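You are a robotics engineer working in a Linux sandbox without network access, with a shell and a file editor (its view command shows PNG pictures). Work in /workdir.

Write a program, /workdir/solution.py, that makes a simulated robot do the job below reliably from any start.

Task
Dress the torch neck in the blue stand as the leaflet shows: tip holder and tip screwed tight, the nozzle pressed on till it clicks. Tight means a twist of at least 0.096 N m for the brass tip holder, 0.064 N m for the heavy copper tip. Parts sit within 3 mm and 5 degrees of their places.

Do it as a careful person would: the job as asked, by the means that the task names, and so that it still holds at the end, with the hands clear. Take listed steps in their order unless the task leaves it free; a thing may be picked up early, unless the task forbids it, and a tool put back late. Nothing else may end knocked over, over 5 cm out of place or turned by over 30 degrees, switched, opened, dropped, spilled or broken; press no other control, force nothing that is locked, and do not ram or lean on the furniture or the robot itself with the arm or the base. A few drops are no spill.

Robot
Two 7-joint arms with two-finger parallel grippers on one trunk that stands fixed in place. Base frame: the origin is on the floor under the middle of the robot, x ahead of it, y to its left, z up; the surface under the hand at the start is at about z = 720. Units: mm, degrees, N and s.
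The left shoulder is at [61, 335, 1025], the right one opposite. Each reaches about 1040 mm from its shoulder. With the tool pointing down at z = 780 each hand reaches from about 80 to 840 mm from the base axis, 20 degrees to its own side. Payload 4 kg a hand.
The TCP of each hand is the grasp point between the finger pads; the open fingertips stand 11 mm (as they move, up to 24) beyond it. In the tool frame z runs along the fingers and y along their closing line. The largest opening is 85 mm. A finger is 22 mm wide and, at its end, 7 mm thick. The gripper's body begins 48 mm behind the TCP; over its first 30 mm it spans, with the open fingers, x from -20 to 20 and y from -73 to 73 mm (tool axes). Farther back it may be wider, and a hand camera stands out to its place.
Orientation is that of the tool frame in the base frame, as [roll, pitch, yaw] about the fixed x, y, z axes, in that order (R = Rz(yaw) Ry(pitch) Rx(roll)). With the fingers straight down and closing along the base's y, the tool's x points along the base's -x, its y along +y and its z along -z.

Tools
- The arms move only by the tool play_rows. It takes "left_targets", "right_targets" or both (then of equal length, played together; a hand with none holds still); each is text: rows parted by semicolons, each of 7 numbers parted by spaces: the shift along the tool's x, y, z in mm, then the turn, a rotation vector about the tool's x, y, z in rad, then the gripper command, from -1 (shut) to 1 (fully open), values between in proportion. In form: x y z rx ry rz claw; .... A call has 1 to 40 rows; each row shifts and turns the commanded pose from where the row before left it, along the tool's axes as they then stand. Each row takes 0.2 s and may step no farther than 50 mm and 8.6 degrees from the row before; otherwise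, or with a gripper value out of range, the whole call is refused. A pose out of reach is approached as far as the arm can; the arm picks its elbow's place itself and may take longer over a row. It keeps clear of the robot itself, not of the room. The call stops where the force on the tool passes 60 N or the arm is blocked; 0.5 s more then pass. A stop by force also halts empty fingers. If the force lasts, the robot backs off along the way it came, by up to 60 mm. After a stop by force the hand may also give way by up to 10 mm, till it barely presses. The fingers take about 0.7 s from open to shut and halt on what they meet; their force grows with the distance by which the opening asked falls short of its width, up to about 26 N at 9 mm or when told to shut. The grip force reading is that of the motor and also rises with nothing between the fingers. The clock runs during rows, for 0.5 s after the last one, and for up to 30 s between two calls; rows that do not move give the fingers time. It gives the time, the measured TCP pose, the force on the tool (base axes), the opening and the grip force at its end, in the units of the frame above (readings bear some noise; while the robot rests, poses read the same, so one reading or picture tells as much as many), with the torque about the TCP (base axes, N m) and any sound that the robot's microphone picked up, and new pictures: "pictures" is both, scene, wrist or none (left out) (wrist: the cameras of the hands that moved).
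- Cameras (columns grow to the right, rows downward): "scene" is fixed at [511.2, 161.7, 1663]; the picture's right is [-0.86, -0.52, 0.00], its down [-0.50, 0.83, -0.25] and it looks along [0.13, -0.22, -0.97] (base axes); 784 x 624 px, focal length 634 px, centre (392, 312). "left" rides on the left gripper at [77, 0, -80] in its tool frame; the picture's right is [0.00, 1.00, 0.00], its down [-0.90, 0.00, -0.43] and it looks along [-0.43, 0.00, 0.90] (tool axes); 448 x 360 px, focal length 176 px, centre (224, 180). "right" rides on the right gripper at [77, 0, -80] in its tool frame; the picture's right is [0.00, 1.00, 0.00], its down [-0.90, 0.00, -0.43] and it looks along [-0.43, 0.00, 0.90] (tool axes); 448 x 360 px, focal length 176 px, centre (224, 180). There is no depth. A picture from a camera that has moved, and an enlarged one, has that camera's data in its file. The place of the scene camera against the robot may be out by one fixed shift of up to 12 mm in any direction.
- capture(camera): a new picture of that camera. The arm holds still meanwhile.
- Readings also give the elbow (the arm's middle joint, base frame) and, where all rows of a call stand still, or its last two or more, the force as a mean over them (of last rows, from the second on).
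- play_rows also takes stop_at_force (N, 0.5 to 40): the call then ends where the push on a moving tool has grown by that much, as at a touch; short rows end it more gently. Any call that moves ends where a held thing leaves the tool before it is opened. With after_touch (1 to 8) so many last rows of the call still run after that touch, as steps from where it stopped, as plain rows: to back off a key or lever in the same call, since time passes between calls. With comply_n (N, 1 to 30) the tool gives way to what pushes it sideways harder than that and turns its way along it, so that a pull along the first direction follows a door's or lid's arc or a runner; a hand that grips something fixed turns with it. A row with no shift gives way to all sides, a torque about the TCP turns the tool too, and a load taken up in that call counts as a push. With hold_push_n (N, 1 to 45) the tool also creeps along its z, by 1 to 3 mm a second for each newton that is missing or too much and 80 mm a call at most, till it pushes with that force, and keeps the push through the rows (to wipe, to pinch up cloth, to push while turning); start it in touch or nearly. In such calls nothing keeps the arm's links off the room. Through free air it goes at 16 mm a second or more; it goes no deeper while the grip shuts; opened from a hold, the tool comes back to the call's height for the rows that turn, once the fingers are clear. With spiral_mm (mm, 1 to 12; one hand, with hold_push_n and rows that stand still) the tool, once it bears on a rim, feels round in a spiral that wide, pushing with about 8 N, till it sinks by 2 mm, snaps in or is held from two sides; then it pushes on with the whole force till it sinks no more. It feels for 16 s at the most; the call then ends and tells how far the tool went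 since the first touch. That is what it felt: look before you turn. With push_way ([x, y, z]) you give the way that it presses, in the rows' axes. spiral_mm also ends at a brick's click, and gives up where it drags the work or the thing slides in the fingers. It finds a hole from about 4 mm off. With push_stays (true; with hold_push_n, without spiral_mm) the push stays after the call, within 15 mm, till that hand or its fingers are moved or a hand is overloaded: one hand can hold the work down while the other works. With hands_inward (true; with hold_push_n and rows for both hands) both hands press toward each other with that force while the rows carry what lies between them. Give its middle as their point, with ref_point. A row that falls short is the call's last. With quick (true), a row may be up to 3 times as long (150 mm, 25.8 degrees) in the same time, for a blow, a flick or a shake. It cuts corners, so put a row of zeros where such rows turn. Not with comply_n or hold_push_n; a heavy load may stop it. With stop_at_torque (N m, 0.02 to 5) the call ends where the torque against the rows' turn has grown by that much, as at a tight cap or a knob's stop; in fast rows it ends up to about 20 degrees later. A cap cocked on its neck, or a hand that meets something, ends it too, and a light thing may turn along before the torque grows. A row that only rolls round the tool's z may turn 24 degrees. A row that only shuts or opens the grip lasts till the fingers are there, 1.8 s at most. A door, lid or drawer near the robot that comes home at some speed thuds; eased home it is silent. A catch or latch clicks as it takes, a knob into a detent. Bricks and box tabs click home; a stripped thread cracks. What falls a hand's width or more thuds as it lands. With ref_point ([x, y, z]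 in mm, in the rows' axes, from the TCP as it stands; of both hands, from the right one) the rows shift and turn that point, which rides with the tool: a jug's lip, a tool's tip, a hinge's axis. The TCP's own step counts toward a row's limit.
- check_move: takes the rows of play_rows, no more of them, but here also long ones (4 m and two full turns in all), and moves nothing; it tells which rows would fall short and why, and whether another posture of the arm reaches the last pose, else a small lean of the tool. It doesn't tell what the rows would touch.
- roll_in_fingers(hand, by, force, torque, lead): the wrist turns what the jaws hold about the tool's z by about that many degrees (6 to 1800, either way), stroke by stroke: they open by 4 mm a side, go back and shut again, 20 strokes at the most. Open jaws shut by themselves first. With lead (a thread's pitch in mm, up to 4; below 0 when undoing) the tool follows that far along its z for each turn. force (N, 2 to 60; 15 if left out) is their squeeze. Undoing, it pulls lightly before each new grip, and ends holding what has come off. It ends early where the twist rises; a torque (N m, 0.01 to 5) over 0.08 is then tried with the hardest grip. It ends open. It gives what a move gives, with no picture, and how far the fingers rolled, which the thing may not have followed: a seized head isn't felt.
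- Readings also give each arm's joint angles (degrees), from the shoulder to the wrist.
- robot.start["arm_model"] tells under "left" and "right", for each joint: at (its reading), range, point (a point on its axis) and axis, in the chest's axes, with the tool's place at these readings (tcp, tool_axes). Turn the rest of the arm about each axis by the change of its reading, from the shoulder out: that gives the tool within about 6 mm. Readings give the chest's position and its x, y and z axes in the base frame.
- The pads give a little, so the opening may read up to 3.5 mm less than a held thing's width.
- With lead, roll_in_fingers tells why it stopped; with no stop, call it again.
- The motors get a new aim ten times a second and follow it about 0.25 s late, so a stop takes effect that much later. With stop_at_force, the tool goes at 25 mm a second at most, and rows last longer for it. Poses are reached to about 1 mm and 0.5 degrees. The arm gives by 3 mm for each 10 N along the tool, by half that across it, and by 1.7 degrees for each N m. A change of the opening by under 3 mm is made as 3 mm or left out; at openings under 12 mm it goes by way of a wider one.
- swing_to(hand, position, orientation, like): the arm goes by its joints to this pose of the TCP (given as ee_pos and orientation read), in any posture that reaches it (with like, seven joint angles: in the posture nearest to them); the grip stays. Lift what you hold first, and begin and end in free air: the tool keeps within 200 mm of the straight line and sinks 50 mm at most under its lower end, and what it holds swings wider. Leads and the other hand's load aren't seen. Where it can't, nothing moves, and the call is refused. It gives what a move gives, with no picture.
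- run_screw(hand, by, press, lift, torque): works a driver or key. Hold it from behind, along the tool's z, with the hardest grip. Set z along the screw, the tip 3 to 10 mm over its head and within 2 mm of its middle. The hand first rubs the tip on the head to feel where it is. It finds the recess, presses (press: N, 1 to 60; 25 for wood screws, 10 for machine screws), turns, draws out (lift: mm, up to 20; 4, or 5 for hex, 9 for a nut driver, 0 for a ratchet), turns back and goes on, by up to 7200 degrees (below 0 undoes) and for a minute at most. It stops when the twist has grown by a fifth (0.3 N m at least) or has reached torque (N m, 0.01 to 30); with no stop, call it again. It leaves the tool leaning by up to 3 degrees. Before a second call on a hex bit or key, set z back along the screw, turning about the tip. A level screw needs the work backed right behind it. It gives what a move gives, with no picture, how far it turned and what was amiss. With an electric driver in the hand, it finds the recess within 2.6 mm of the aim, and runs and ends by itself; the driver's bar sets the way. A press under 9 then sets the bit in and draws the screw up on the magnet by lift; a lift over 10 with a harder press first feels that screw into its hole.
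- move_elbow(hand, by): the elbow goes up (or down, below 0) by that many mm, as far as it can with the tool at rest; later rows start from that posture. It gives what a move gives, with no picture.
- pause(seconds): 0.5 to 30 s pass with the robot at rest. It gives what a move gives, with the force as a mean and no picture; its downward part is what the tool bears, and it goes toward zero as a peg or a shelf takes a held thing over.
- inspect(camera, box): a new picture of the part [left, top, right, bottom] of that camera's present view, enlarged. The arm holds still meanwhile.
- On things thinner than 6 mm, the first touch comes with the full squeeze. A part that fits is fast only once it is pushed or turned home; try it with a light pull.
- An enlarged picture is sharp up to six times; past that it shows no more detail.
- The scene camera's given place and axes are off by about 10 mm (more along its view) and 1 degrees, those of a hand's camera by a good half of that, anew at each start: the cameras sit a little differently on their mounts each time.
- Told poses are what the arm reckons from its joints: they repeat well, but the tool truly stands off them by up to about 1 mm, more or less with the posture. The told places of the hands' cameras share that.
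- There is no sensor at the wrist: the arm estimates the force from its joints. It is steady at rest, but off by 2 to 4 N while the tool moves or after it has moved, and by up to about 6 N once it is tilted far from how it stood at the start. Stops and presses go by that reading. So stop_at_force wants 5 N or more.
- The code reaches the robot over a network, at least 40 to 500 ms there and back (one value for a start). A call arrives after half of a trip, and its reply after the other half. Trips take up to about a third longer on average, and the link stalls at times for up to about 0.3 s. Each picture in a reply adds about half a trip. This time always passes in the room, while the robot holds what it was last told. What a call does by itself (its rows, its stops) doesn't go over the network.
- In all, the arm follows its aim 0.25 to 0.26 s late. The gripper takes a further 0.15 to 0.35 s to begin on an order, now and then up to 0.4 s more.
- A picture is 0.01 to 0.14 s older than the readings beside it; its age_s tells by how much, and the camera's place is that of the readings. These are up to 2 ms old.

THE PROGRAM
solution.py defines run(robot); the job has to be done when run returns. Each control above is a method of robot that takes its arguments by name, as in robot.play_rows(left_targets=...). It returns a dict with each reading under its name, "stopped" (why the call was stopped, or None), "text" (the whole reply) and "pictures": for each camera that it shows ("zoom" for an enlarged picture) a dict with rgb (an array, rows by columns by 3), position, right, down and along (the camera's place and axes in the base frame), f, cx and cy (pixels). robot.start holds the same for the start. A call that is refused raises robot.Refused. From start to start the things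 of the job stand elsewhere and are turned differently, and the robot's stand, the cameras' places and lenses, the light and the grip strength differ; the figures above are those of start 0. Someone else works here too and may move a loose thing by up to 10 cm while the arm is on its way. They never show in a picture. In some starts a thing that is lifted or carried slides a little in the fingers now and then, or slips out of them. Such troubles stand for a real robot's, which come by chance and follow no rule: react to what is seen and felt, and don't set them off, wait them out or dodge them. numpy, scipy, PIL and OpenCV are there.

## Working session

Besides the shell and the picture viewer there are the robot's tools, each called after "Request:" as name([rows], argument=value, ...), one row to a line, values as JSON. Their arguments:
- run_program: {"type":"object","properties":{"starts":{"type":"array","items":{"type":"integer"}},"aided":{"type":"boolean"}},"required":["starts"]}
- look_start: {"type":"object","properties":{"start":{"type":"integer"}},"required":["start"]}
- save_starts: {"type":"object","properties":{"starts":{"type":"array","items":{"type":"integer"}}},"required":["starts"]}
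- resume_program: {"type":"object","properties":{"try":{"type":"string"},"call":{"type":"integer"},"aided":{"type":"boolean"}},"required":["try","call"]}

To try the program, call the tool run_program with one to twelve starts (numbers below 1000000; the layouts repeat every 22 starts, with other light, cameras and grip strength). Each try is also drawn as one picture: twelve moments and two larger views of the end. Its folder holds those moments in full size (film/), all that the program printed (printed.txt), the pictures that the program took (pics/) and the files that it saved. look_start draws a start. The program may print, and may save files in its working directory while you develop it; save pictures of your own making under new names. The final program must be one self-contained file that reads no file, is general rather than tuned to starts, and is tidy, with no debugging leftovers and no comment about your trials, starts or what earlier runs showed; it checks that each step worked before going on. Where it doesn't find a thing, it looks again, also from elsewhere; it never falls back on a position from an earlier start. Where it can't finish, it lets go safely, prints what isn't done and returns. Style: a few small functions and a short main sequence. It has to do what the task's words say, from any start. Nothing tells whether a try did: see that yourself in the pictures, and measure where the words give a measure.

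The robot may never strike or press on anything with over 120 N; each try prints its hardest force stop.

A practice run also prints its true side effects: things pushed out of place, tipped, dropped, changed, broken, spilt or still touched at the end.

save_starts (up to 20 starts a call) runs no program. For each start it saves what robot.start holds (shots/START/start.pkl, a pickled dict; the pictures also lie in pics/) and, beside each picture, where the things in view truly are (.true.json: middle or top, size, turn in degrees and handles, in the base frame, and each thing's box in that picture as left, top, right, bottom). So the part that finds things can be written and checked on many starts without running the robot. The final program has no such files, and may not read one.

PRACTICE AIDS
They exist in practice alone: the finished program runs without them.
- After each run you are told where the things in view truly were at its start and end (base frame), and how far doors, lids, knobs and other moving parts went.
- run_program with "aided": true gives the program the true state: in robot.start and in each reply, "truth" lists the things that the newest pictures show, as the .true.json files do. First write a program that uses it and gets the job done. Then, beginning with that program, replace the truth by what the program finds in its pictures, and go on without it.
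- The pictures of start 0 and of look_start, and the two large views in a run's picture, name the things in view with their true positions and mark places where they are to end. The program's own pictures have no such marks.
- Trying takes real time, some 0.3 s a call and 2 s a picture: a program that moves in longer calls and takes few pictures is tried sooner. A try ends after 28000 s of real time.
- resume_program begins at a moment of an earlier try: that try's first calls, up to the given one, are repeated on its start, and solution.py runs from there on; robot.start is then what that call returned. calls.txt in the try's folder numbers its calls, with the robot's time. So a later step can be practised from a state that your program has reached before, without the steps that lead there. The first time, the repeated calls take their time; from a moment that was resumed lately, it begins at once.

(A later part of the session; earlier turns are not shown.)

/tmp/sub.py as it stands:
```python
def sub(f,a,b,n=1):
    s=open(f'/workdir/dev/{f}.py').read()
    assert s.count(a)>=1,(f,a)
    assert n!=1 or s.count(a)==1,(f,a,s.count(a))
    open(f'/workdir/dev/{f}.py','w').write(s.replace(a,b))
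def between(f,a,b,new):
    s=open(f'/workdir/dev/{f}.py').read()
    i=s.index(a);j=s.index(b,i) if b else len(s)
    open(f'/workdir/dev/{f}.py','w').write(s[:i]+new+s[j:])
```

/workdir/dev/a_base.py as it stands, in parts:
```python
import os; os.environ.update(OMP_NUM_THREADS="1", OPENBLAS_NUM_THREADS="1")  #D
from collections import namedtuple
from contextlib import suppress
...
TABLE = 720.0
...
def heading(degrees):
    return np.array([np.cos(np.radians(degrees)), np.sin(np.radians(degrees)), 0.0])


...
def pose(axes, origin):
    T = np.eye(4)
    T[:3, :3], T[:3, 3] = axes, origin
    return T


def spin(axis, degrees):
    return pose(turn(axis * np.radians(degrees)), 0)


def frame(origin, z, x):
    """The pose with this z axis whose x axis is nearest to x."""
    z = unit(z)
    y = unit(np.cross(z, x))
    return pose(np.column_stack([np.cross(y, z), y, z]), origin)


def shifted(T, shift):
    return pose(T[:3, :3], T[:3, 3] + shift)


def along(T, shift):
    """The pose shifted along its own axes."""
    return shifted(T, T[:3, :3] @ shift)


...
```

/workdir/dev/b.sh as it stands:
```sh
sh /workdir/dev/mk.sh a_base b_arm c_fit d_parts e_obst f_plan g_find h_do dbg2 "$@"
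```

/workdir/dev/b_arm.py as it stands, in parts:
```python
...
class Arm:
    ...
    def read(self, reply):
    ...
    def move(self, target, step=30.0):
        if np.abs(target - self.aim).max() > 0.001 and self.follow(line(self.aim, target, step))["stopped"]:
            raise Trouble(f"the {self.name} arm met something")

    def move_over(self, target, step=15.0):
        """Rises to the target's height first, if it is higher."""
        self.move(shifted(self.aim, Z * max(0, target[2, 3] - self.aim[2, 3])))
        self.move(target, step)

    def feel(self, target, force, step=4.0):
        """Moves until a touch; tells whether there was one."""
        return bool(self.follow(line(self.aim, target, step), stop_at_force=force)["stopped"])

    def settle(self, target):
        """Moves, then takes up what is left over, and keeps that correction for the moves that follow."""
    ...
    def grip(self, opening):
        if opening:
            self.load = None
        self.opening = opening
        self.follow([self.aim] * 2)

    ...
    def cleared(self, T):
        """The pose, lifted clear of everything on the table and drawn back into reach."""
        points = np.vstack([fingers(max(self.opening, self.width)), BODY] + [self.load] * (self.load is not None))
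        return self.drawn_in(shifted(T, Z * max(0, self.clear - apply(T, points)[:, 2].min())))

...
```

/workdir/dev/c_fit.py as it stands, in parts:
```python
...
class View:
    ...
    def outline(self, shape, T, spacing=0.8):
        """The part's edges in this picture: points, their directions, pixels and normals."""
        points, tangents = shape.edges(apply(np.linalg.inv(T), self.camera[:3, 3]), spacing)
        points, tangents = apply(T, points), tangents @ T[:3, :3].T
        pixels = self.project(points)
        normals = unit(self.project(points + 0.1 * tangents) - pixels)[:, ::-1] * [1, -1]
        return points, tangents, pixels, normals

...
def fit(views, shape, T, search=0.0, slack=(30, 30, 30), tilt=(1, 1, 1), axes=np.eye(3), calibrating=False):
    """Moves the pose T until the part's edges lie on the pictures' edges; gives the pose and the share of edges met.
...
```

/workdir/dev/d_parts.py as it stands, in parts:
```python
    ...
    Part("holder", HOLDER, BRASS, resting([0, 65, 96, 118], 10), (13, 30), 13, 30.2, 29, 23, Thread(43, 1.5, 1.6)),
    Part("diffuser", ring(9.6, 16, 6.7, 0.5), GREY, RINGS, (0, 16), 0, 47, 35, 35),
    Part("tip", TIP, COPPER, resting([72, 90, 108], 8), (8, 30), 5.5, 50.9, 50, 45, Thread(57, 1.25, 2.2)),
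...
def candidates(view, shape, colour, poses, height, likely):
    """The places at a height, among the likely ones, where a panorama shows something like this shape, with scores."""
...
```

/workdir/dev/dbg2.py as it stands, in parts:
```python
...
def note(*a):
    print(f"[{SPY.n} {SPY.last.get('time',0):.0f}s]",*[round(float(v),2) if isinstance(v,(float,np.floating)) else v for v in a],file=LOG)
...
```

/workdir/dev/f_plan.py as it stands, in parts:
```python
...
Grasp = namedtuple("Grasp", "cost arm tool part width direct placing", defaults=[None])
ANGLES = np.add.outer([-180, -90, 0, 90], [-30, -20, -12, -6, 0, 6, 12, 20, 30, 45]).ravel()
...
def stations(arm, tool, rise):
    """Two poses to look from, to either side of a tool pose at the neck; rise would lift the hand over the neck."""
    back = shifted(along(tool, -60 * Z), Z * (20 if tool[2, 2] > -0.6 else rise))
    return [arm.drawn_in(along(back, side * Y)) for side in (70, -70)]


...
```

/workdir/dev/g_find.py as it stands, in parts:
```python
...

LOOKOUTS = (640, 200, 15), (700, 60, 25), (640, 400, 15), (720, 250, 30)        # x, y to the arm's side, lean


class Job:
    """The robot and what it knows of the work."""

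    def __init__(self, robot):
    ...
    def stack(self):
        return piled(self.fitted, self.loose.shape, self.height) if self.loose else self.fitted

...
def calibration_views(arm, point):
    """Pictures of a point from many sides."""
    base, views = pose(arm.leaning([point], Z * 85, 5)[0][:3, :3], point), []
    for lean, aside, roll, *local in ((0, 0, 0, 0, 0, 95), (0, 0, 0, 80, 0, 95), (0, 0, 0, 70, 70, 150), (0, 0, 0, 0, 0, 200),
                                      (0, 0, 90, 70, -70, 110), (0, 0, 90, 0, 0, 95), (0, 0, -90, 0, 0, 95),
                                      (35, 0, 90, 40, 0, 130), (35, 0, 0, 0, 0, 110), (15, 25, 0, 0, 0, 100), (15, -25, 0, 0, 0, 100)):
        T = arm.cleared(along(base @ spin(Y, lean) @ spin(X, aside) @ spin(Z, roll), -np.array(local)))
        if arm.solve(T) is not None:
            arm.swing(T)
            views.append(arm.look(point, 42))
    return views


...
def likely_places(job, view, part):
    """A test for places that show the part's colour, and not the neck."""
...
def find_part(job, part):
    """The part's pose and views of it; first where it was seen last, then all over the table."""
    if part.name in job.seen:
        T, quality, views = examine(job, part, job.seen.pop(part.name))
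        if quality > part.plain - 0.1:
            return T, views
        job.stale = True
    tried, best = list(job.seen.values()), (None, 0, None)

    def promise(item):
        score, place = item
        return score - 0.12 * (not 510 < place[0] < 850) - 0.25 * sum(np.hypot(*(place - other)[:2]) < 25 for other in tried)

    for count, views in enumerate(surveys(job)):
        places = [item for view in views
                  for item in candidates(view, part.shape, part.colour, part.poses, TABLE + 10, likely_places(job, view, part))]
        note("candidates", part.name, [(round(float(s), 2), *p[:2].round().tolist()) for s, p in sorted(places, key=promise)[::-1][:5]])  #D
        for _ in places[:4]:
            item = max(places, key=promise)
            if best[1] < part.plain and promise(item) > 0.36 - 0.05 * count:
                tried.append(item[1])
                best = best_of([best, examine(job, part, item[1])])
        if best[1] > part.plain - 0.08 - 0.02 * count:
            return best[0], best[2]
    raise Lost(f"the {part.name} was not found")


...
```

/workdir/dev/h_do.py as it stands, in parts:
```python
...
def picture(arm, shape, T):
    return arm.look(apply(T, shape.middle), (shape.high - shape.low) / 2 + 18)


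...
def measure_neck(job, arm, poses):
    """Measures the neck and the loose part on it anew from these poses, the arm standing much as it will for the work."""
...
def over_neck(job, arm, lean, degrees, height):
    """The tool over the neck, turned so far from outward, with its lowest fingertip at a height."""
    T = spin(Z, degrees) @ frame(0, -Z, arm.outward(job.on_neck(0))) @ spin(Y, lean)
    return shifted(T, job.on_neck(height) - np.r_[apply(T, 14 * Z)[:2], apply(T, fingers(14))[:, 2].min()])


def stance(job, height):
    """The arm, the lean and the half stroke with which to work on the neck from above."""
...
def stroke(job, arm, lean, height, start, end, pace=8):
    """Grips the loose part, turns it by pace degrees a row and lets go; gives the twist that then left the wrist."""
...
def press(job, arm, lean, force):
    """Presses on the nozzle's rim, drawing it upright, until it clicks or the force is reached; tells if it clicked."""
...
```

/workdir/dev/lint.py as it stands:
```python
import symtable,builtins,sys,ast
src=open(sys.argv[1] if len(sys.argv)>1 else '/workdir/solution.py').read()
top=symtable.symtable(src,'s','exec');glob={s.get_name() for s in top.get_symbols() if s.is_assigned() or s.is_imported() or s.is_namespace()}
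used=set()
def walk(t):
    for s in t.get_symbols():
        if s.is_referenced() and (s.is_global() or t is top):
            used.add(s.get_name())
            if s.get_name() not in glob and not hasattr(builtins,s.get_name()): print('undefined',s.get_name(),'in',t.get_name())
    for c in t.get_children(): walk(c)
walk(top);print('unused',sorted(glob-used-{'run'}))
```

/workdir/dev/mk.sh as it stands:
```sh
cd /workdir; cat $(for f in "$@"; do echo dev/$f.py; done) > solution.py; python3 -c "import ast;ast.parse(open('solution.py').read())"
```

```bash
cd /workdir; cat dev/h_do.py dev/dbg2.py
```

```text
# ---------------------------------------------------------------- picking up and laying down

def picture(arm, shape, T):
    return arm.look(apply(T, shape.middle), (shape.high - shape.low) / 2 + 18)


def pick_up(part, grasp):
    """Takes a last look, grips the part and lifts it; gives its pose in the tool frame."""
    arm, shape, T = grasp.arm, part.shape, grasp.part
    arm.swing(lookout(grasp.tool))
    arm.grip(grasp.width + 2 * GAP)
    views = [picture(arm, shape, T)]
    hover = shifted(along(grasp.tool, -25 * Z), 45 * Z)
    arm.move(arm.cleared(hover))
    arm.move(hover)
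    views.append(picture(arm, shape, T))
    T, quality = fit(views, shape, T, 3, slack=(2, 2, 2), tilt=(0.05,) * 3)
    shift = apply(T, shape.middle) - apply(grasp.part, shape.middle)
    note("hover", part.name, quality, shift)  #D
    if quality < 0.45:
        keep("hover", part.name, views, T)  #D
        raise Trouble(f"the {part.name} is no longer where it was seen")
    tool = shifted(grasp.tool, shift)
    if not arm.feel(along(tool, -25 * Z), 9, 5):
        arm.settle(along(tool, -25 * Z))
        if not arm.feel(tool, 7, 1.5):
            arm.settle(tool)
    note("down", part.name, arm.pose[:3, 3] - tool[:3, 3], arm.force, arm.width)  #D
    if np.linalg.norm(arm.pose[:3, 3] - tool[:3, 3]) > 2:
        raise Trouble(f"the fingers met something beside the {part.name}")
    views.append(picture(arm, shape, T))
    T, quality = fit(views, shape, T, slack=(1, 1, 1), tilt=(0.05,) * 3)
    keep("pick", part.name, views, T)  #D
    arm.grip(0)
    note("gripped", part.name, quality, arm.width, grasp.width, apply(np.linalg.inv(arm.pose) @ T, shape.middle))  #D
    if not -4 < arm.width - grasp.width < 2:
        arm.grip(grasp.width + 2 * GAP)
        raise Trouble(f"the fingers missed the {part.name}")
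    held = np.linalg.inv(arm.pose) @ T
    arm.load, arm.grasp = apply(held, shape.surface()), grasp
    arm.move(shifted(arm.aim, 30 * Z), 6)
    return held


def in_hand(arm, part, held):
    """The held part's pose in the tool frame as the camera shows it now: between the pads it can slide and tilt."""
    shape = part.shape
    middle = apply(held, shape.middle) * [1, 0, 1]
    held = along(frame(middle, held[:3, 2] * [1, 0, 1], held[:3, 0]), -shape.middle)
    view, before = picture(arm, shape, arm.pose @ held), arm.pose @ held
    fits = [(*fit([view], shape, before, search, (slack, 0.3, slack), (0.01, slack / 18, 0.01), arm.pose[:3, :3]), slack)
            for slack in (1, 3) for search in (0, 8)]
    T, quality, _ = max(fits, key=lambda found: found[1] - 0.05 * found[2])
    note("in hand", part.name, np.array([f[1] for f in fits]), apply(np.linalg.inv(arm.pose) @ T, shape.middle) - middle, angle(T[:3, 2], before[:3, 2]), arm.width)  #D
    keep("inhand", part.name, [view], T)  #D
    if quality < 0.42:
        raise Trouble(f"the {part.name} has shifted in the fingers")
    held = np.linalg.inv(arm.pose) @ T
    arm.load = apply(held, shape.surface())
    return held


def lay_down(job, arm):
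    """Lays the held part on a bare patch of the table, turned so that it is easy to take again; gives the place."""
    spot = free_spot(job, arm)
    ways = np.column_stack([arm.grasp.tool[:3, 0], arm.grasp.part[:3, 2]])
    for by in sorted(range(0, 360, 20), key=lambda by: -(arm.outward(spot) @ spin(Z, by)[:3, :3] @ ways).min()):
        T = spin(Z, by) @ pose(arm.grasp.tool[:3, :3], 0)
        points = apply(T, np.vstack([arm.load, fingers(arm.width)]))
        T = shifted(T, spot - np.r_[apply(T, arm.load).mean(0)[:2], points[:, 2].min()])
        if arm.reaches(T, shifted(T, 70 * Z), arm.cleared(T)):
            break
    arm.swing(T)
    if not arm.feel(shifted(T, 10 * Z), 9, 8):
        arm.feel(shifted(T, -5 * Z), 5, 1)
    note("laid", spot, arm.pose[2, 3] - T[2, 3])  #D
    arm.grip(arm.width + 2 * GAP + 3)
    arm.move(along(arm.aim, -25 * Z), 5)
    return spot + 8 * Z


def roll_clear(arm, part, T, tree):
    """Rolls a lying part away from what it lies against, under the shut fingertips; gives its new place."""
    middle, across = apply(T, part.shape.middle), unit(np.cross(T[:3, 2], Z))
    away = max(across, -across, key=lambda way: tree.query(middle + 22 * way + 3 * Z)[0])
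    surface = apply(T, part.shape.surface())
    crest = surface[surface[:, 2] > surface[:, 2].max() - 0.6].mean(0)
    tools = [along(frame(crest, slope * arm.outward(middle) - Z, way), -FINGERTIP * Z)
             for slope in (0, 0.15, 0.3, 0.6) for way in (away, -away)]
    tool = next((tool for tool in tools if arm.reaches(tool, shifted(tool, 70 * Z))), tools[-1])
    arm.swing(tool)
    arm.grip(0)
    if arm.feel(shifted(tool, 10 * Z), 9, 6) or not arm.feel(shifted(tool, -8 * Z), 5, 1):
        raise Trouble(f"the fingers could not get at the {part.name}")
    note("rolling", arm.pose[2, 3] - tool[2, 3], arm.force)  #D
    arm.feel(shifted(arm.aim, 20 * away - Z), 12, 1)
    arm.move(shifted(arm.aim, 15 * Z), 2)
    return middle + 8 * away


def let_go(job, part):
    """Lays down the part if a hand still holds it, or else opens the fingers and draws them back."""
    for arm in job.arms:
        if arm.load is not None:
            job.seen[part.name] = lay_down(job, arm)
        elif arm.cleared(arm.aim)[2, 3] > arm.aim[2, 3] + 1:
            arm.grip(max(arm.opening, arm.width + 6))
            arm.move(along(arm.aim, -30 * Z), 8)


# ---------------------------------------------------------------- work on the neck

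TRIALS = [(0, 0), (1, 0), (-1, 0), (0, 1), (0, -1), (0, 0), (2, 0), (-2, 0),
          (1.5, 1.3), (-1.5, -1.3), (1.5, -1.3), (-1.5, 1.3)]   # where to feel for the way in


def sitting(job, views, neck):
    """The pose of the loose part on the neck, straight or cocked, and how well the views show it."""
    part, shape = job.loose, job.loose.shape
    turns = [spin(Z, by) for by in (0, 20, 40)] if shape.hexagon else [np.eye(4)]
    turns += [spin(heading(way), 170 / shape.high) for way in range(0, 360, 60) if not part.thread]
    heights = np.arange(part.seat, min(job.fitted.high, part.entry + 12) + 3, 3)
    return best_of(fit(views, shape, shifted(neck @ T, Z * height), slack=(1, 1, 3), tilt=(0.03,) * 3)
                   for height in heights for T in turns)


def measure_neck(job, arm, poses):
    """Measures the neck and the loose part on it anew from these poses, the arm standing much as it will for the work."""
    arm.swing(poses[0])
    views, part = [], job.loose
    for T in poses:
        arm.move(T)
        views.append(picture(arm, job.stack, job.neck))
    guess, slack = pose(np.eye(3), np.r_[job.neck[:2, 3], arm.collar]), (3, 3, 0.01 if part else 1)
    T, quality = best_of(fit(views, stack, guess, 5, slack, (0.001,) * 3) for stack in job.stacks())
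    job.neck = pose(np.eye(3), np.r_[T[:2, 3], arm.collar])
    note("neck", arm.name, T[:3, 3], quality)  #D
    keep("neck", "", views, T)  #D
    T, likeness = sitting(job, views, job.neck) if part else (None, 0)
    if part: note("sits", part.name, T[:3, 3] - job.neck[:3, 3], angle(T[:3, 2], Z), likeness, truth(part.name))  #D
    if quality < 0.37 and likeness < 0.58:
        job.neck, job.stale = None, True
        raise Trouble("the neck is not where it was")
    if part and likeness < 0.44:
        job.loose, job.stale = None, True
        raise Trouble(f"the {part.name} is not on the neck")
    if part:
        job.sits, job.height = T, T[2, 3] + 10 * np.hypot(*T[2, :2]) - job.neck[2, 3]
        if job.height > (part.entry if part.shape is NOZZLE else part.perch + 2.5):
            job.loose, job.seen[part.name] = None, apply(T, part.shape.middle)
            raise Trouble(f"the {part.name} is stuck {job.height - part.perch:.0f} mm too high")


def upright(job, arm, part, held):
    """The tool pose, headed as planned, that stands the held part on its perch."""
    T, planned = np.linalg.inv(held), arm.grasp.placing
    by = np.arctan2(planned[1, 1], planned[0, 1]) - np.arctan2(T[1, 1], T[0, 1])
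    tool = shifted(spin(Z, np.degrees(by)) @ T, job.on_neck(part.perch))
    if arm.spare_reach(shifted(tool, job.rise(part) * Z)) < 0 or apply(tool, BODY)[:, 2].min() < job.on_neck(-10)[2]:
        raise Trouble(f"the {part.name} has turned in the fingers")
    return tool


def lower(job, arm, part, held):
    """Lowers the held part until it is on its perch or sinks no more; gives its height on the neck."""
    heights = [(arm.pose @ held)[2, 3] - job.neck[2, 3]]
    goal = shifted(arm.aim, Z * (part.perch - 6 - heights[0]))
    while len(heights) < 2 or part.perch + 1.5 < heights[-1] < heights[-2] - 0.8:
        arm.feel(goal, 5, 1.2)
        heights.append((arm.pose @ held)[2, 3] - job.neck[2, 3])
    note("lowered", part.name, np.array(heights), (arm.pose @ held)[:2, 3] - job.neck[:2, 3], arm.force)  #D
    if heights[-1] < part.perch - 4:
        job.neck, job.stale = None, True
        raise Trouble(f"the neck is not under the {part.name}")
    return heights[-1]


def set_on(job, arm, part, held):
    """Lowers the held part over or into what is on the neck, feeling for the way in, and lets go of it."""
    measure_neck(job, arm, stations(arm, upright(job, arm, part, held), job.rise(part)))
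    held = in_hand(arm, part, held)
    tool = upright(job, arm, part, held)
    arm.move_over(shifted(tool, job.rise(part) * Z))
    across, height = tool[:3, 1], job.fitted.high + 1
    for ahead, aside in TRIALS:
        arm.settle(shifted(tool, ahead * np.cross(across, Z) + aside * across + Z * (height + 4 - part.perch)))
        height = lower(job, arm, part, held)
        if height < part.entry:
            arm.grip(diameter(part) + 10)
            job.loose, job.height = part, max(height, part.perch)
            arm.clear = arm.other.clear = max(CLEAR, job.on_neck(height + part.shape.high + 15)[2])
            arm.move(along(arm.aim, -50 * Z), 10)
            return
        arm.move(shifted(arm.aim, 5 * Z))
    raise Trouble(f"the {part.name} would not go on")


def over_neck(job, arm, lean, degrees, height):
    """The tool over the neck, turned so far from outward, with its lowest fingertip at a height."""
    T = spin(Z, degrees) @ frame(0, -Z, arm.outward(job.on_neck(0))) @ spin(Y, lean)
    return shifted(T, job.on_neck(height) - np.r_[apply(T, 14 * Z)[:2], apply(T, fingers(14))[:, 2].min()])


def stance(job, height):
    """The arm, the lean and the half stroke with which to work on the neck from above."""
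    for lean, half in ((0, 90), (10, 60), (18, 60), (18, 30), (28, 30), (38, 30)):
        for arm in job.nearer(job.on_neck(0)), job.nearer(job.on_neck(0)).other:
            if arm.reaches(*(over_neck(job, arm, lean, turned, height + 25) for turned in (-half, 0, half))):
                return arm, lean, half
    raise Lost("the neck is out of reach")


def stroke(job, arm, lean, height, start, end, pace=8):
    """Grips the loose part, turns it by pace degrees a row and lets go; gives the twist that then left the wrist."""
    def sweep(start, end, pace):
        turns = np.linspace(start, end, int(abs(start - end) / pace) + 2)[1:]
        poses = [over_neck(job, arm, lean, by, height + job.loose.thread.lead * by / 360) for by in turns]
        if arm.follow(poses, quick=pace > 8)["stopped"]:
            raise Trouble(f"the {arm.name} arm met something")
        arm.turned = end

    opening = arm.opening
    sweep(arm.turned, start, 8)
    arm.settle(arm.aim)
    arm.grip(0)
    if arm.width < 8:
        raise Trouble(f"the fingers missed the {job.loose.name}")
    f0 = arm.force  #D
    sweep(start, end, pace)
    w, f1 = arm.width, arm.force  #D
    twist = arm.twist
    arm.grip(opening)
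    strokes.append(f"{twist - arm.twist:.2f}/{w:.1f}/{np.linalg.norm(f0[:2]):.0f}/{np.linalg.norm(f1[:2]):.0f}" + turn_of(job, arm))  #D
    return twist - arm.twist


def screw_tight(job, part):
    """Runs the part home by its round body until the pads slip on it, then nips up a hexagon; tells whether it is tight."""
    thread = part.thread
    arm, lean, half = stance(job, thread.height)
    measure_neck(job, arm, stations(arm, over_neck(job, arm, lean, 0, thread.height), 40))
    arm.grip(2 * part.shape.outline[:, 1].max() + 11)
    arm.move_over(over_neck(job, arm, lean, 0, thread.height + 45))
    arm.settle(over_neck(job, arm, lean, 0, thread.height))
    arm.turned = 0
    for _ in range(int(((job.height - part.seat) / thread.lead + thread.extra) * 180 / half)):
        stroke(job, arm, lean, thread.height, half, -half)
    note("run", part.name, arm.name, lean, half, " ".join(strokes)); strokes.clear()  #D
    if part.shape.hexagon:
        starts = (30 - 5 * nip % 60 for nip in range(36))
        tight = any(all(stroke(job, arm, lean, part.seat + 2.5, start, start - 5) > 0.2 for _ in range(2)) for start in starts)
    else:
        tight = any(np.mean([stroke(job, arm, lean, thread.height, half, -half, 20) for _ in range(3)]) > 0.03 for _ in range(7))
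    note("nipped", tight, " ".join(strokes)); strokes.clear()  #D
    arm.move(shifted(arm.aim, 50 * Z), 10)
    return tight


def press(job, arm, lean, force):
    """Presses on the nozzle's rim, drawing it upright, until it clicks or the force is reached; tells if it clicked."""
    rim, tool = apply(job.sits, Z * job.loose.shape.high), over_neck(job, arm, lean, 0, 0)
    tips = apply(tool, fingers(12))
    tool = shifted(tool, rim - tips[tips[:, 2] < tips[:, 2].min() + 0.3].mean(0))
    arm.grip(12)
    arm.move_over(shifted(tool, 30 * Z))
    arm.settle(shifted(tool, 8 * Z))
    rest, askew, clicked = arm.force[2], (rim - job.sits[:3, 3]) * [1, 1, 0], False
    while not clicked and arm.force[2] - rest < force and arm.aim[2, 3] > tool[2, 3] - 45:
        righting = 0.4 * askew * (arm.force[2] - rest > 4)
        askew = askew - righting
        clicked = "snap" in arm.follow([shifted(arm.aim, -2 * Z - righting)])["text"]
        strokes.append(f"{arm.pose[2, 3] - tool[2, 3]:.1f}/{arm.force[2] - rest:.0f}/{np.linalg.norm(arm.force[:2]):.0f}")  #D
    note("pressed", arm.name, force, clicked, " ".join(strokes)); strokes.clear()  #D
    arm.follow(line(arm.aim, shifted(arm.aim, Z * (tool[2, 3] + 8 - arm.aim[2, 3])), 5))
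    arm.move(shifted(tool, 30 * Z))
    return clicked


def press_home(job, part):
    """Presses the nozzle on, a little harder each time that it jams; tells whether it is in."""
    top = job.height + part.shape.high
    arm, lean, _ = stance(job, top)
    for force in (18, 22, 28):
        measure_neck(job, arm, stations(arm, over_neck(job, arm, lean, 0, top), 30))
        if job.is_home() or press(job, arm, lean, force):
            return True
    return False


# ---------------------------------------------------------------- the job

def fetch(job, part, failed):
    """Finds the part and sets it on the neck, or, if it lies badly for that, first brings it to lie better."""
    T, views = find_part(job, part)
    job.seen[part.name] = apply(T, part.shape.middle)
    tree, grasps = obstacles(views, part.shape, T), []
    for arm in job.nearer(T[:3, 3]), job.nearer(T[:3, 3]).other:
        if all(grasp.cost > 3 for grasp in grasps):
            grasps += filter(None, [choose_grasp(arm, part, T, tree, job.on_neck(part.perch), job.rise(part), failed)])
    grasp = min(grasps, key=lambda grasp: grasp.cost, default=None)
    note("grasp", [(g.arm.name, round(float(g.cost), 2), bool(g.direct), round(angle(g.tool[:3, 2], -Z)), round(angle(g.tool[:3, 2], -g.part[:3, 2]))) for g in grasps])  #D
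    if abs(T[2, 2]) < 0.5 and (not grasp or grasp.cost > 8):
        job.seen[part.name] = roll_clear(job.nearer(T[:3, 3]), part, T, tree)
        return
    if not grasp:
        raise Trouble(f"the fingers can't get at the {part.name}")
    failed.append(grasp.tool)
    held = pick_up(part, grasp)
    if grasp.direct:
        set_on(job, grasp.arm, part, held)
    else:
        job.seen[part.name] = lay_down(job, grasp.arm)


def fasten(job, part):
    """Screws or presses the loose part home, and checks that it sits."""
    done = screw_tight(job, part) if part.thread else press_home(job, part) if part.shape is NOZZLE else True
    arm = next((arm for arm in job.arms if not arm.parked), job.arms[0])
    measure_neck(job, arm, stations(arm, over_neck(job, arm, 15, 0, job.stack.high), 10))
    if not (done and job.is_home()):
        raise Trouble(f"the {part.name} is not home yet")
    job.fitted, job.loose = piled(job.fitted, part.shape, part.seat), None


def fit_part(job, part):
    """Brings a part to the neck and makes it fast; after a mishap it lets go, looks and tries again."""
    failed = []
    for _ in range(9):
        try:
            let_go(job, part)
            if job.neck is None:
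                find_neck(job)
            if not job.loose:
                fetch(job, part, failed)
            if job.loose:
                return fasten(job, part)
        except job.mishaps as mishap:
            print(f"Trying again with the {part.name}: {mishap}")
            note("trouble", mishap, truth(part.name), tb())  #D
            if SPY.n > LIMIT: break  #D
    raise Lost(f"the {part.name} could not be fitted")


def run(robot):
    robot = spy(robot)  #D
    job, to_do = Job(robot), list(PARTS)
    restore(job, to_do)  #D
    try:
        for arm in job.arms:
            arm.unfold()
        while to_do:
            fit_part(job, to_do[0])
            note("DONE", to_do[0].name, truth(to_do[0].name)); store(job, to_do)  #D
            to_do.pop(0)
    except (Lost, *job.mishaps) as reason:
        print(f"Not done: {', '.join(part.name for part in to_do)}, as {reason}.")
        note(reason, tb())  #D
        with suppress(*job.mishaps):
            let_go(job, to_do[0])
    for arm in job.arms:
        with suppress(*job.mishaps):
            arm.park()


import pickle, time, sys, traceback, os, glob
np.set_printoptions(precision=2, suppress=True, linewidth=200)
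SPY = None; strokes = []; LOG = open("log.txt", "w", buffering=1); CALLS = open("trace.txt", "w", buffering=1); LIMIT = 2200
class Spy:
    def __init__(s, robot):
        s.r=robot; s.start=robot.start; s.Refused=robot.Refused; s.n=0; s.truth={}; s.last=robot.start; s.state=None
        if 'arm_model' not in s.start:
            k=os.getcwd().split('start')[-1]
            f=min((f for f in glob.glob(f'/workdir/runs/*_start{k}/state*.pkl')),key=lambda f:(round(abs(pickle.load(open(f,'rb'))['time']-s.last['time']),1),-os.path.getmtime(f)))
            s.state=pickle.load(open(f,'rb'));s.n=s.state['n'];print('restored',f,s.state['time'],s.last['time'])
            s.start=s.state['start']
    def __getattr__(s,name):
        f=getattr(s.r,name)
        def g(**k):
            s.n+=1
            try: r=f(**k)
            except s.Refused as e:
                print(s.n,name,'REFUSED',e,str(k)[:300],file=CALLS);s.n-=1;raise
            if 'time' in r: s.last=r
            h=k.get('hand') or ('left' if 'left_targets' in k else 'right' if 'right_targets' in k else None)
            if h: print(s.n,name,h,r['time'],r[h+'_ee_pos'],r[h+'_orientation'],'F',r[h+'_force'],'w',r[h+'_width'],'J',r[h+'_joint angles'],r[h+'_elbow'],r.get('stopped') or '',file=CALLS)
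            for t in r.get('truth') or []: s.truth[t['name'].split()[-1]]=t
            for l in r['text'].split('\n'):
                if any(w in l for w in ('sound','click','thud','crack','heard')): note('HEARD',l[:200],{a:r[a] for a in r if 'sound' in a})
            if r.get('stopped') and not k.get('stop_at_force') and not k.get('stop_at_torque'): note('STOPPED',name,r['stopped'])
            return r
        return g
def spy(robot):
    global SPY
    SPY=Spy(robot);return SPY
def note(*a):
    print(f"[{SPY.n} {SPY.last.get('time',0):.0f}s]",*[round(float(v),2) if isinstance(v,(float,np.floating)) else v for v in a],file=LOG)
def truth(n):
    t=SPY.truth.get(n);return t and (t['centre'],t.get('tilt'))
def turn_of(job,arm):
    if job.loose.name!='tip' or not SPY.truth: return ''
    tw=arm.twist;arm.zoom([150,100,300,220]);t=SPY.truth.get('tip');return '@%s'%t.get('turn',t.get('yaw'))
def tb(): return ' '.join(f'{f.name}:{f.lineno}' for f in traceback.extract_tb(sys.exc_info()[2]))
def dump(p): return dict(rgb=np.uint8(np.clip(p.rgb,0,255)),told=p.told,sway=p.sway,f=p.f,centre=p.centre,hand=p.arm.name,errors=p.arm.errors,white=p.arm.white,tool=p.arm.pose)
def keep(tag,name,views,T):
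    pickle.dump(dict(T=T,truth=SPY.truth.get(name),views=[dump(v.picture) for v in views]),open(f'k{SPY.n:04d}_{tag}_{name}.pkl','wb'))
FIELDS=('errors','collar','white','clear','parked','aim','opening')
def store(job,to_do):
    import resource;note('rss',resource.getrusage(0).ru_maxrss//1024,'cpu',time.process_time())
    pickle.dump(dict(time=SPY.last['time'],n=SPY.n,start=SPY.start,done=7-len(to_do),neck=job.neck,seen=job.seen,stale=job.stale,pan=[dump(v) for v in job.panoramas],arms=[{k:getattr(a,k) for k in FIELDS} for a in job.arms]),open(f'state{SPY.n:04d}.pkl','wb'))
def restore(job,to_do):
    s=SPY.state
    if not s: return
    r=SPY.pause(seconds=.5)
    for a,d in zip(job.arms,s['arms']):
        a.__dict__.update(d);a.read(r);a.unfold=lambda:None
    job.neck,job.seen,job.stale=s['neck'],s['seen'],s['stale'];job.panoramas=[Picture(p['rgb'],p['f'],p['centre'],a,p['told'],p['sway']) for p,a in zip(s['pan'],job.arms)]
    for _ in range(s['done']):
        p=to_do.pop(0);job.fitted=piled(job.fitted,p.shape,p.seat)
```

```bash
cd /workdir; sed -i 's/ring(9.6, 16, 6.7, 0.5), GREY, RINGS, (0, 16)/ring(9.6, 16.3, 6.7, 1.0), GREY, RINGS, (0, 16.3)/' dev/d_parts.py; sh dev/b.sh; python3 dev/lint.py; cat dev/mock.py | head -70; grep -v '#D' dev/[a-h]_*.py | awk -F: '{l=$0; sub(/^[^:]*:/,"",l); if (length(l)>120) print $1": "length(l)": "l}'
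```

```text
unused []
import os;os.environ['MODS']='a_base b_arm c_fit d_parts e_obst f_plan g_find h_do'
exec(open('/workdir/dev/off.py').read())
strokes=[];LIMIT=1e9
class SPY: n=0
def note(*a): print('   ',*[round(float(v),2) if isinstance(v,(float,np.floating)) else v for v in a]) if a[0] in os.environ.get('SHOW','grasp').split() else 0
truth=lambda n:0
turn_of=lambda *a:''
import traceback
tb=lambda:' '.join(f'{f.name}:{f.lineno}' for f in traceback.extract_tb(sys.exc_info()[2]))
class Mock:
    class Refused(Exception): pass
    def __init__(s,k):
        s.start=pickle.load(open(f'/workdir/shots/{k}/start.pkl','rb'));s.A=arms_of(k);s.w={'left':85,'right':85};s.t=0;s.n=0;s.width=20;s.floor=None
        for a in s.A.values(): a.joints=a.solve(frame(np.array([480,400*a.side,1000.]),-Z,X));a.pose=a.forward(a.joints)[0]
        s.start={**s.start,**s.reply()}
    def reply(s,stopped=None):
        s.n+=1;r=dict(stopped=stopped,text='heard: snap',time=s.t)
        for n,a in s.A.items():
            r.update({n+'_ee_pos':a.pose[:3,3],n+'_orientation':euler(a.pose),n+'_joint angles':np.degrees(a.joints),n+'_force':[0,0,0],n+'_ft_torque':[0,0,.3*(s.w[n]<22)],n+'_width':s.w[n]})
        return r
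    def play_rows(s,left_targets=None,right_targets=None,**k):
        n='left' if left_targets else 'right';a=s.A[n];rows=[np.array(r.split(),float) for r in (left_targets or right_targets).split(';')]
        assert len(rows)<=40
        for r in rows:
            assert np.linalg.norm(r[:3])<=50 and np.degrees(np.linalg.norm(r[3:6]))<=(25.8 if k.get('quick') else 8.6),r
            a.pose=nudged(a.pose,r[:6]);s.t+=.2
            j=a.descend(a.pose,a.joints)
            if j is None: print('      !! unreachable',n,a.pose[:3,3],round(a.spare_reach(a.pose)),np.degrees(a.joints).round(),' '.join(f.name for f in traceback.extract_stack()[-6:-1]))
            else: a.joints=j
        s.w[n]=(r[6]+1)*42.5 or s.width;s.t+=.7
        return s.reply()
    def swing_to(s,hand,position,orientation,like):
        a=s.A[hand];a.pose=pose(Rotation.from_euler('xyz',orientation,degrees=True).as_matrix(),position);a.joints=np.radians(like);s.t+=3;return s.reply()
    def pause(s,seconds): s.t+=seconds;return s.reply()
    def inspect(s,camera,box):
        C=s.A[camera].pose@CAMERA;s.t+=.4
        return dict(pictures=dict(zoom=dict(rgb=np.zeros((8,8,3),np.uint8)+100,position=C[:3,3],along=C[:3,2],right=C[:3,0],f=800,cx=4,cy=4)))
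def fit(views,shape,T,*a,**k): return T,.9
POSES=pickle.load(open('/workdir/dev/poses.pkl','rb'))
def dry(k,neck=None):
    rb=Mock(k);job=Job(rb)
    stud=pickle.load(open(f'/workdir/dev/mounts{k}.pkl','rb'))['left'][1];stud=stud[:3,3] if stud.ndim==2 else stud
    job.neck=pose(np.eye(3),stud if neck is None else neck);print('start',k,job.neck[:3,3])
    G=globals();G['free_spot']=lambda job,arm:np.array([600,120*arm.side,720.])
    def find_part(job,part):
        T=POSES[k][part.name]
        if part.name in job.seen:
            a=next(a for a in job.arms if not a.parked);T=along(a.aim,25*Z)@np.linalg.inv(a.grasp.tool)@a.grasp.part;T=shifted(T,5*Z)
            return T,None
        f=f'/tmp/rel{k}{part.name}.npy'
        return T,np.load(f) if os.path.exists(f) else None
    G['relief']=lambda views,body:np.array([[0,0,2000.]]) if views is None else views
    G['find_part']=find_part
    G.setdefault('pu',pick_up)
    def pick(part,grasp): rb.width=grasp.width;return pu(part,grasp)
    G['pick_up']=pick
    def sitting(job,views,neck):
        job.count=getattr(job,'count',{});c=job.count[job.loose.name]=job.count.get(job.loose.name,0)+1
        return shifted(neck,Z*(job.loose.perch if c==1 else job.loose.seat)),.9
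    G['sitting']=sitting
    try:
        for part in PARTS: print('  ',part.name);fit_part(job,part)
    except Lost as e: print(e)
    print('calls',rb.n,'time',round(rb.t))
if __name__=='__main__':
    for k in sys.argv[1:]: dry(int(k))
dev/c_fit.py: 121:     """A turned part: its outline and bore as (height, radius), the circles that show as edges, a hexagon at its foot."""
dev/c_fit.py: 121:         return np.array([heading(a) * np.interp(z, *self.outline.T) + Z * z for z in heights for a in range(0, 360, 20)])
dev/c_fit.py: 127:         halves = [sum(maps[k][low[1] + y:high[1] + y, low[0] + x:high[0] + x] for (x, y), k in zip(offsets[side], kinds[side]))
dev/c_fit.py: 121:     offset = steps[best] + np.clip((after - before) / (4 * top - 2 * (before + after) + 1e-9), -1, 1) * np.diff(steps)[0]
dev/d_parts.py: 121:     levels = np.unique(np.r_[stack.outline[:, 0], outline[:, 0], outline[[0, -1], 0] + [-0.01, 0.01], stack.high + 0.01])
dev/e_obst.py: 125:     return points[(cKDTree(squeezed).query_ball_point(squeezed, 2.5, return_length=True) >= 18) & (points[:, 2] > TABLE + 4)]
dev/f_plan.py: 126:     rolled = np.array([end @ spin(Z, np.degrees(np.arctan2(end[2, 1], end[2, 0])) + roll) for end in ends for roll in ANGLES])
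dev/f_plan.py: 121:             found.append(Grasp(cost + np.arccos(min(-tools[k, 2, 2], 1)) / 1.2, arm, tools[k], rolled[k], width, direct))
dev/g_find.py: 126:     for lean, aside, roll, *local in ((0, 0, 0, 0, 0, 95), (0, 0, 0, 80, 0, 95), (0, 0, 0, 70, 70, 150), (0, 0, 0, 0, 0, 200),
dev/g_find.py: 135:                                       (35, 0, 90, 40, 0, 130), (35, 0, 0, 0, 0, 110), (15, 25, 0, 0, 0, 100), (15, -25, 0, 0, 0, 100)):
dev/g_find.py: 125:         return score - 0.12 * (not 510 < place[0] < 850) - 0.25 * sum(np.hypot(*(place - other)[:2]) < 25 for other in tried)
dev/g_find.py: 128:                   for item in candidates(view, part.shape, part.colour, part.poses, TABLE + 10, likely_places(job, view, part))]
dev/h_do.py: 121:     fits = [(*fit([view], shape, before, search, (slack, 0.3, slack), (0.01, slack / 18, 0.01), arm.pose[:3, :3]), slack)
dev/h_do.py: 122:     """Measures the neck and the loose part on it anew from these poses, the arm standing much as it will for the work."""
dev/h_do.py: 124:     """Runs the part home by its round body until the pads slip on it, then nips up a hexagon; tells whether it is tight."""
dev/h_do.py: 127:         tight = any(all(stroke(job, arm, lean, part.seat + 2.5, start, start - 5) > 0.2 for _ in range(2)) for start in starts)
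dev/h_do.py: 129:         tight = any(np.mean([stroke(job, arm, lean, thread.height, half, -half, 20) for _ in range(3)]) > 0.03 for _ in range(7))
```

```bash
cd /workdir; cat /tmp/sub.py; ls runs | tail -15; nproc; free -m
```

```text
def sub(f,a,b,n=1):
    s=open(f'/workdir/dev/{f}.py').read()
    assert s.count(a)>=1,(f,a)
    assert n!=1 or s.count(a)==1,(f,a,s.count(a))
    open(f'/workdir/dev/{f}.py','w').write(s.replace(a,b))
def between(f,a,b,new):
    s=open(f'/workdir/dev/{f}.py').read()
    i=s.index(a);j=s.index(b,i) if b else len(s)
    open(f'/workdir/dev/{f}.py','w').write(s[:i]+new+s[j:])
030_start4
030_start5
030_start7
030_start8
030_start9
031_start12
031_start13
031_start14
031_start15
031_start16
031_start17
031_start18
031_start19
031_start20
031_start21
2
               total        used        free      shared  buff/cache   available
Mem:            3984         403        3218          13         617        3580
Swap:              0           0           0
```

```bash
cd /workdir; cat > /tmp/e1.py <<'EOF'
exec(open('/tmp/sub.py').read())
sub('a_base','''import os; os.environ.update(OMP_NUM_THREADS="1", OPENBLAS_NUM_THREADS="1")  #D
''','''"""Dresses the torch neck: insulator, spring, tip holder, diffuser, tip and nozzle, in the leaflet's order.

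The hand cameras find each part by fitting the edges of its shape to pictures from several sides. The part is picked
up, measured in the fingers and lowered onto the neck by feel. The tip holder and the tip are screwed tight with the
fingers, and the nozzle is pressed on until it clicks. After a mishap the robot lets go, looks again and starts that
part anew. Lengths are in mm; poses are 4 x 4 matrices in the base frame.
"""
import os; os.environ.update(OMP_NUM_THREADS="1", OPENBLAS_NUM_THREADS="1")  #D
''')
sub('c_fit','"""A turned part: its outline and bore as (height, radius), the circles that show as edges, a hexagon at its foot."""','"""A turned part: outline and bore as (height, radius), the circles that show as edges, a hexagon at its foot."""')
sub('c_fit','''        return np.array([heading(a) * np.interp(z, *self.outline.T) + Z * z for z in heights for a in range(0, 360, 20)])
''','''        radii = np.interp(heights, *self.outline.T)
        return np.array([heading(a) * r + Z * z for z, r in zip(heights, radii) for a in range(0, 360, 20)])
''')
sub('c_fit','''        halves = [sum(maps[k][low[1] + y:high[1] + y, low[0] + x:high[0] + x] for (x, y), k in zip(offsets[side], kinds[side]))
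                  for side in (sides, ~sides)]
''','''        halves = [sum(maps[k][low[1] + y:high[1] + y, low[0] + x:high[0] + x]
                      for (x, y), k in zip(offsets[side], kinds[side])) for side in (sides, ~sides)]
''')
sub('c_fit','''    offset = steps[best] + np.clip((after - before) / (4 * top - 2 * (before + after) + 1e-9), -1, 1) * np.diff(steps)[0]
''','''    fraction = np.clip((after - before) / (4 * top - 2 * (before + after) + 1e-9), -1, 1)
    offset = steps[best] + fraction * (steps[1] - steps[0])
''')
sub('d_parts','''    levels = np.unique(np.r_[stack.outline[:, 0], outline[:, 0], outline[[0, -1], 0] + [-0.01, 0.01], stack.high + 0.01])
''','''    beyond = outline[0, 0] - 0.01, outline[-1, 0] + 0.01, stack.high + 0.01
    levels = np.unique(np.r_[stack.outline[:, 0], outline[:, 0], beyond])
''')
sub('e_obst','''    return points[(cKDTree(squeezed).query_ball_point(squeezed, 2.5, return_length=True) >= 18) & (points[:, 2] > TABLE + 4)]
''','''    neighbours = cKDTree(squeezed).query_ball_point(squeezed, 2.5, return_length=True)
    return points[(neighbours >= 18) & (points[:, 2] > TABLE + 4)]
''')
sub('f_plan','''    rolled = np.array([end @ spin(Z, np.degrees(np.arctan2(end[2, 1], end[2, 0])) + roll) for end in ends for roll in ANGLES])
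''','''    rolled = np.array([end @ spin(Z, np.degrees(np.arctan2(end[2, 1], end[2, 0])) + roll)
                       for end in ends for roll in ANGLES])
''')
sub('f_plan','''            found.append(Grasp(cost + np.arccos(min(-tools[k, 2, 2], 1)) / 1.2, arm, tools[k], rolled[k], width, direct))
''','''            lean = np.arccos(min(-tools[k, 2, 2], 1))
            found.append(Grasp(cost + lean / 1.2, arm, tools[k], rolled[k], width, direct))
''')
sub('g_find','''LOOKOUTS = (640, 200, 15), (700, 60, 25), (640, 400, 15), (720, 250, 30)        # x, y to the arm's side, lean
''','''LOOKOUTS = (640, 200, 15), (700, 60, 25), (640, 400, 15), (720, 250, 30)        # x, y to the arm's side, lean
# Ways to hold the hand over a point: its lean, tilt aside and roll, then where the point lies in the tool frame.
SIDES = [(0, 0, 0, 0, 0, 95), (0, 0, 0, 80, 0, 95), (0, 0, 0, 70, 70, 150), (0, 0, 0, 0, 0, 200),
         (0, 0, 90, 70, -70, 110), (0, 0, 90, 0, 0, 95), (0, 0, -90, 0, 0, 95), (35, 0, 90, 40, 0, 130),
         (35, 0, 0, 0, 0, 110), (15, 25, 0, 0, 0, 100), (15, -25, 0, 0, 0, 100)]
''')
between('g_find','    for lean, aside, roll, *local in ((0','        T = arm.cleared(along(base','    for lean, aside, roll, *local in SIDES:\n')
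sub('g_find','''        return score - 0.12 * (not 510 < place[0] < 850) - 0.25 * sum(np.hypot(*(place - other)[:2]) < 25 for other in tried)
''','''        visits = sum(np.hypot(*(place - other)[:2]) < 25 for other in tried)
        return score - 0.12 * (not 510 < place[0] < 850) - 0.25 * visits
''')
sub('g_find','''        places = [item for view in views
                  for item in candidates(view, part.shape, part.colour, part.poses, TABLE + 10, likely_places(job, view, part))]
''','''        places = [item for view in views for item in candidates(
            view, part.shape, part.colour, part.poses, TABLE + 10, likely_places(job, view, part))]
''')
sub('h_do','''    view, before = picture(arm, shape, arm.pose @ held), arm.pose @ held
    fits = [(*fit([view], shape, before, search, (slack, 0.3, slack), (0.01, slack / 18, 0.01), arm.pose[:3, :3]), slack)
''','''    view, before, axes = picture(arm, shape, arm.pose @ held), arm.pose @ held, arm.pose[:3, :3]
    fits = [(*fit([view], shape, before, search, (slack, 0.3, slack), (0.01, slack / 18, 0.01), axes), slack)
''')
sub('h_do','"""Measures the neck and the loose part on it anew from these poses, the arm standing much as it will for the work."""','"""Measures the neck and the loose part on it anew, from poses much like those that the arm will work in."""')
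between('h_do','def screw_tight','def press(','''def nip(job, arm, lean):
    """Turns a hexagon by its flats, a few degrees at a time, until it holds against the wrist; tells whether it does."""
    for count in range(36):
        start = 30 - 5 * count % 60
        if all(stroke(job, arm, lean, job.loose.seat + 2.5, start, start - 5) > NIPPED for _ in range(2)):
            return True
    return False


def stalls(job, arm, lean, half):
    """Turns a round part on until the pads slip on it stroke after stroke; tells whether they do."""
    for _ in range(7):
        twists = [stroke(job, arm, lean, job.loose.thread.height, half, -half, 20) for _ in range(3)]
        if np.mean(twists) > SLIPPING:
            return True
    return False


def screw_tight(job, part):
    """Runs the part home by its round body and tightens it; tells whether it is tight."""
    thread = part.thread
    arm, lean, half = stance(job, thread.height)
    measure_neck(job, arm, stations(arm, over_neck(job, arm, lean, 0, thread.height), 40))
    arm.grip(2 * part.shape.outline[:, 1].max() + 11)
    arm.move_over(over_neck(job, arm, lean, 0, thread.height + 45))
    arm.settle(over_neck(job, arm, lean, 0, thread.height))
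    arm.turned = 0
    for _ in range(int(((job.height - part.seat) / thread.lead + thread.extra) * 180 / half)):
        stroke(job, arm, lean, thread.height, half, -half)
    note("run", part.name, arm.name, lean, half, " ".join(strokes)); strokes.clear()  #D
    tight = nip(job, arm, lean) if part.shape.hexagon else stalls(job, arm, lean, half)
    note("nipped", tight, " ".join(strokes)); strokes.clear()  #D
    arm.move(shifted(arm.aim, 50 * Z), 10)
    return tight


''')
sub('h_do','''# where to feel for the way in
''','''# where to feel for the way in
NIPPED, SLIPPING = 0.2, 0.03            # the twist in N m that the wrist reads on a tight hexagon, and as the pads slip
''')
EOF
python3 /tmp/e1.py; sh dev/b.sh; python3 dev/lint.py; grep -v '#D' dev/[a-h]_*.py | awk -F: '{l=$0; sub(/^[^:]*:/,"",l); if (length(l)>120) print $1": "length(l)": "l}'; grep -h -E "nipped|run (tip|holder)" runs/031_start1[2-5]/log.txt | cut -c1-420
```

```text
unused []
dev/h_do.py: 121:     """Turns a hexagon by its flats, a few degrees at a time, until it holds against the wrist; tells whether it does."""
[565 1058s] run holder right 10 60 -0.12/12.8/2/2 -0.04/12.8/0/2 0.11/12.8/1/0 -0.02/12.8/2/2 -0.01/12.8/1/1 -0.06/12.8/2/3 -0.12/12.8/0/3 -0.11/12.8/1/3 0.02/12.8/1/2 0.10/12.8/0/3 0.25/12.8/2/1 0.04/12.4/2/1 0.05/12.8/1/1 0.04/12.8/0/0
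[579 1078s] nipped True 0.50/18.0/2/2 0.41/18.0/0/0
[888 1685s] run tip right 10 60 -0.02/11.5/1/2 0.03/12.0/0/1 -0.05/12.0/1/1 0.05/11.5/1/1 0.03/12.0/2/2 -0.04/12.0/2/1 0.02/12.0/1/2 0.07/12.0/1/4 -0.16/12.0/1/2 0.16/12.0/0/1 0.18/12.0/1/2 0.01/12.0/1/1 0.10/12.0/0/1 0.14/12.0/1/1 0.13/12.0/2/2 0.12/12.0/1/1
[909 1728s] nipped True 0.19/12.0/0/2 0.19/12.0/3/2 0.19/12.0/2/1
[613 960s] run holder right 0 90 -0.07/12.9/3/3 0.03/12.9/2/3 0.03/12.9/2/2 -0.08/12.9/4/4 -0.17/12.9/1/2 -0.22/12.9/3/2 -0.12/12.9/3/1 0.09/12.2/2/5 0.03/12.9/4/2 0.01/12.9/3/1 0.03/12.9/1/3
[632 983s] nipped True 0.14/18.0/2/2 0.21/18.0/2/2 0.31/18.0/1/1
[887 1441s] run tip right 0 90 -0.07/11.9/3/3 -0.03/11.9/4/3 -0.06/11.9/2/3 -0.01/11.9/3/1 0.02/11.6/3/3 0.03/11.6/4/0 -0.10/11.9/3/4 0.15/11.9/2/2 -0.06/11.9/3/5 -0.03/11.9/3/3 -0.10/11.9/4/2 -0.04/11.9/3/3
[905 1482s] nipped True 0.18/11.9/2/2 0.14/11.9/3/3 0.08/11.9/2/2
[557 907s] run holder left 18 60 0.01/12.7/2/4 0.01/12.7/1/4 0.10/12.7/2/5 0.02/12.7/3/5 -0.03/12.7/3/2 0.02/12.7/3/1 0.04/12.3/2/4 -0.03/12.3/3/1 0.00/12.3/3/1 -0.04/12.3/2/4 0.07/12.3/2/4 0.14/12.3/3/2 0.11/12.7/3/1 0.01/12.7/2/2 0.02/12.7/2/2 0.02/12.7/1/1 0.09/12.7/2/2
[571 926s] nipped True 0.40/18.4/1/0 0.41/18.4/2/1
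[851 1433s] run tip left 18 60 -0.05/12.0/3/3 0.01/12.0/0/5 0.18/12.0/3/1 0.03/12.0/3/0 0.06/12.0/1/3 0.02/12.0/1/4 0.02/12.0/3/2 -0.02/12.0/2/1 0.07/12.0/1/1 -0.01/12.0/3/3 0.01/12.0/1/1 0.06/11.6/2/1 0.12/12.0/4/1 0.10/12.0/4/2 0.09/12.0/1/1 0.11/12.0/3/0 0.11/12.0/1/1 0.07/12.0/3/2
[872 1473s] nipped True 0.06/12.0/1/1 0.05/12.0/0/2 0.02/12.0/2/2
[503 890s] run holder right 0 90 0.00/12.9/2/2 -0.01/12.9/1/5 -0.02/12.9/4/5 0.03/12.9/2/5 0.01/12.9/4/2 -0.02/12.9/2/2 -0.07/12.9/4/0 0.02/12.5/1/2 0.08/12.9/1/4 0.07/12.9/3/3
[517 908s] nipped True 0.45/18.2/3/2 0.38/18.2/2/3
[754 1340s] run tip right 0 90 0.00/11.6/2/1 0.14/11.6/2/5 -0.08/11.6/2/4 0.05/11.6/2/6 -0.03/11.6/2/3 0.02/11.6/1/4 0.05/11.6/1/2 0.07/11.6/1/3 0.08/11.6/1/2 0.14/11.6/2/2 0.06/11.6/2/2
[773 1384s] nipped True 0.07/11.6/4/3 0.03/11.6/1/2 0.12/11.6/1/2
```

```bash
cd /workdir; python3 - <<'EOF'
exec(open('/tmp/sub.py').read())
sub('h_do','"""Turns a hexagon by its flats, a few degrees at a time, until it holds against the wrist; tells whether it does."""','"""Turns a hexagon by its flats, a little at a time, until it holds against the wrist; tells whether it does."""')
EOF
sh dev/b.sh; python3 dev/lint.py; timeout 500 python3 dev/mock.py 2 11 2>&1 | tail -50
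```

```text
unused []
start 2 [706.29  51.94 798.56]
   insulator
    grasp [('left', 1.03, True, 6, 6)]
Trying again with the insulator: the neck is not under the insulator
the neck was not found
calls 58 time 166
start 11 [ 753.93 -140.03  797.31]
   insulator
    grasp [('left', 1.5, True, 30, 30)]
Trying again with the insulator: the neck is not under the insulator
the neck was not found
calls 59 time 169
```

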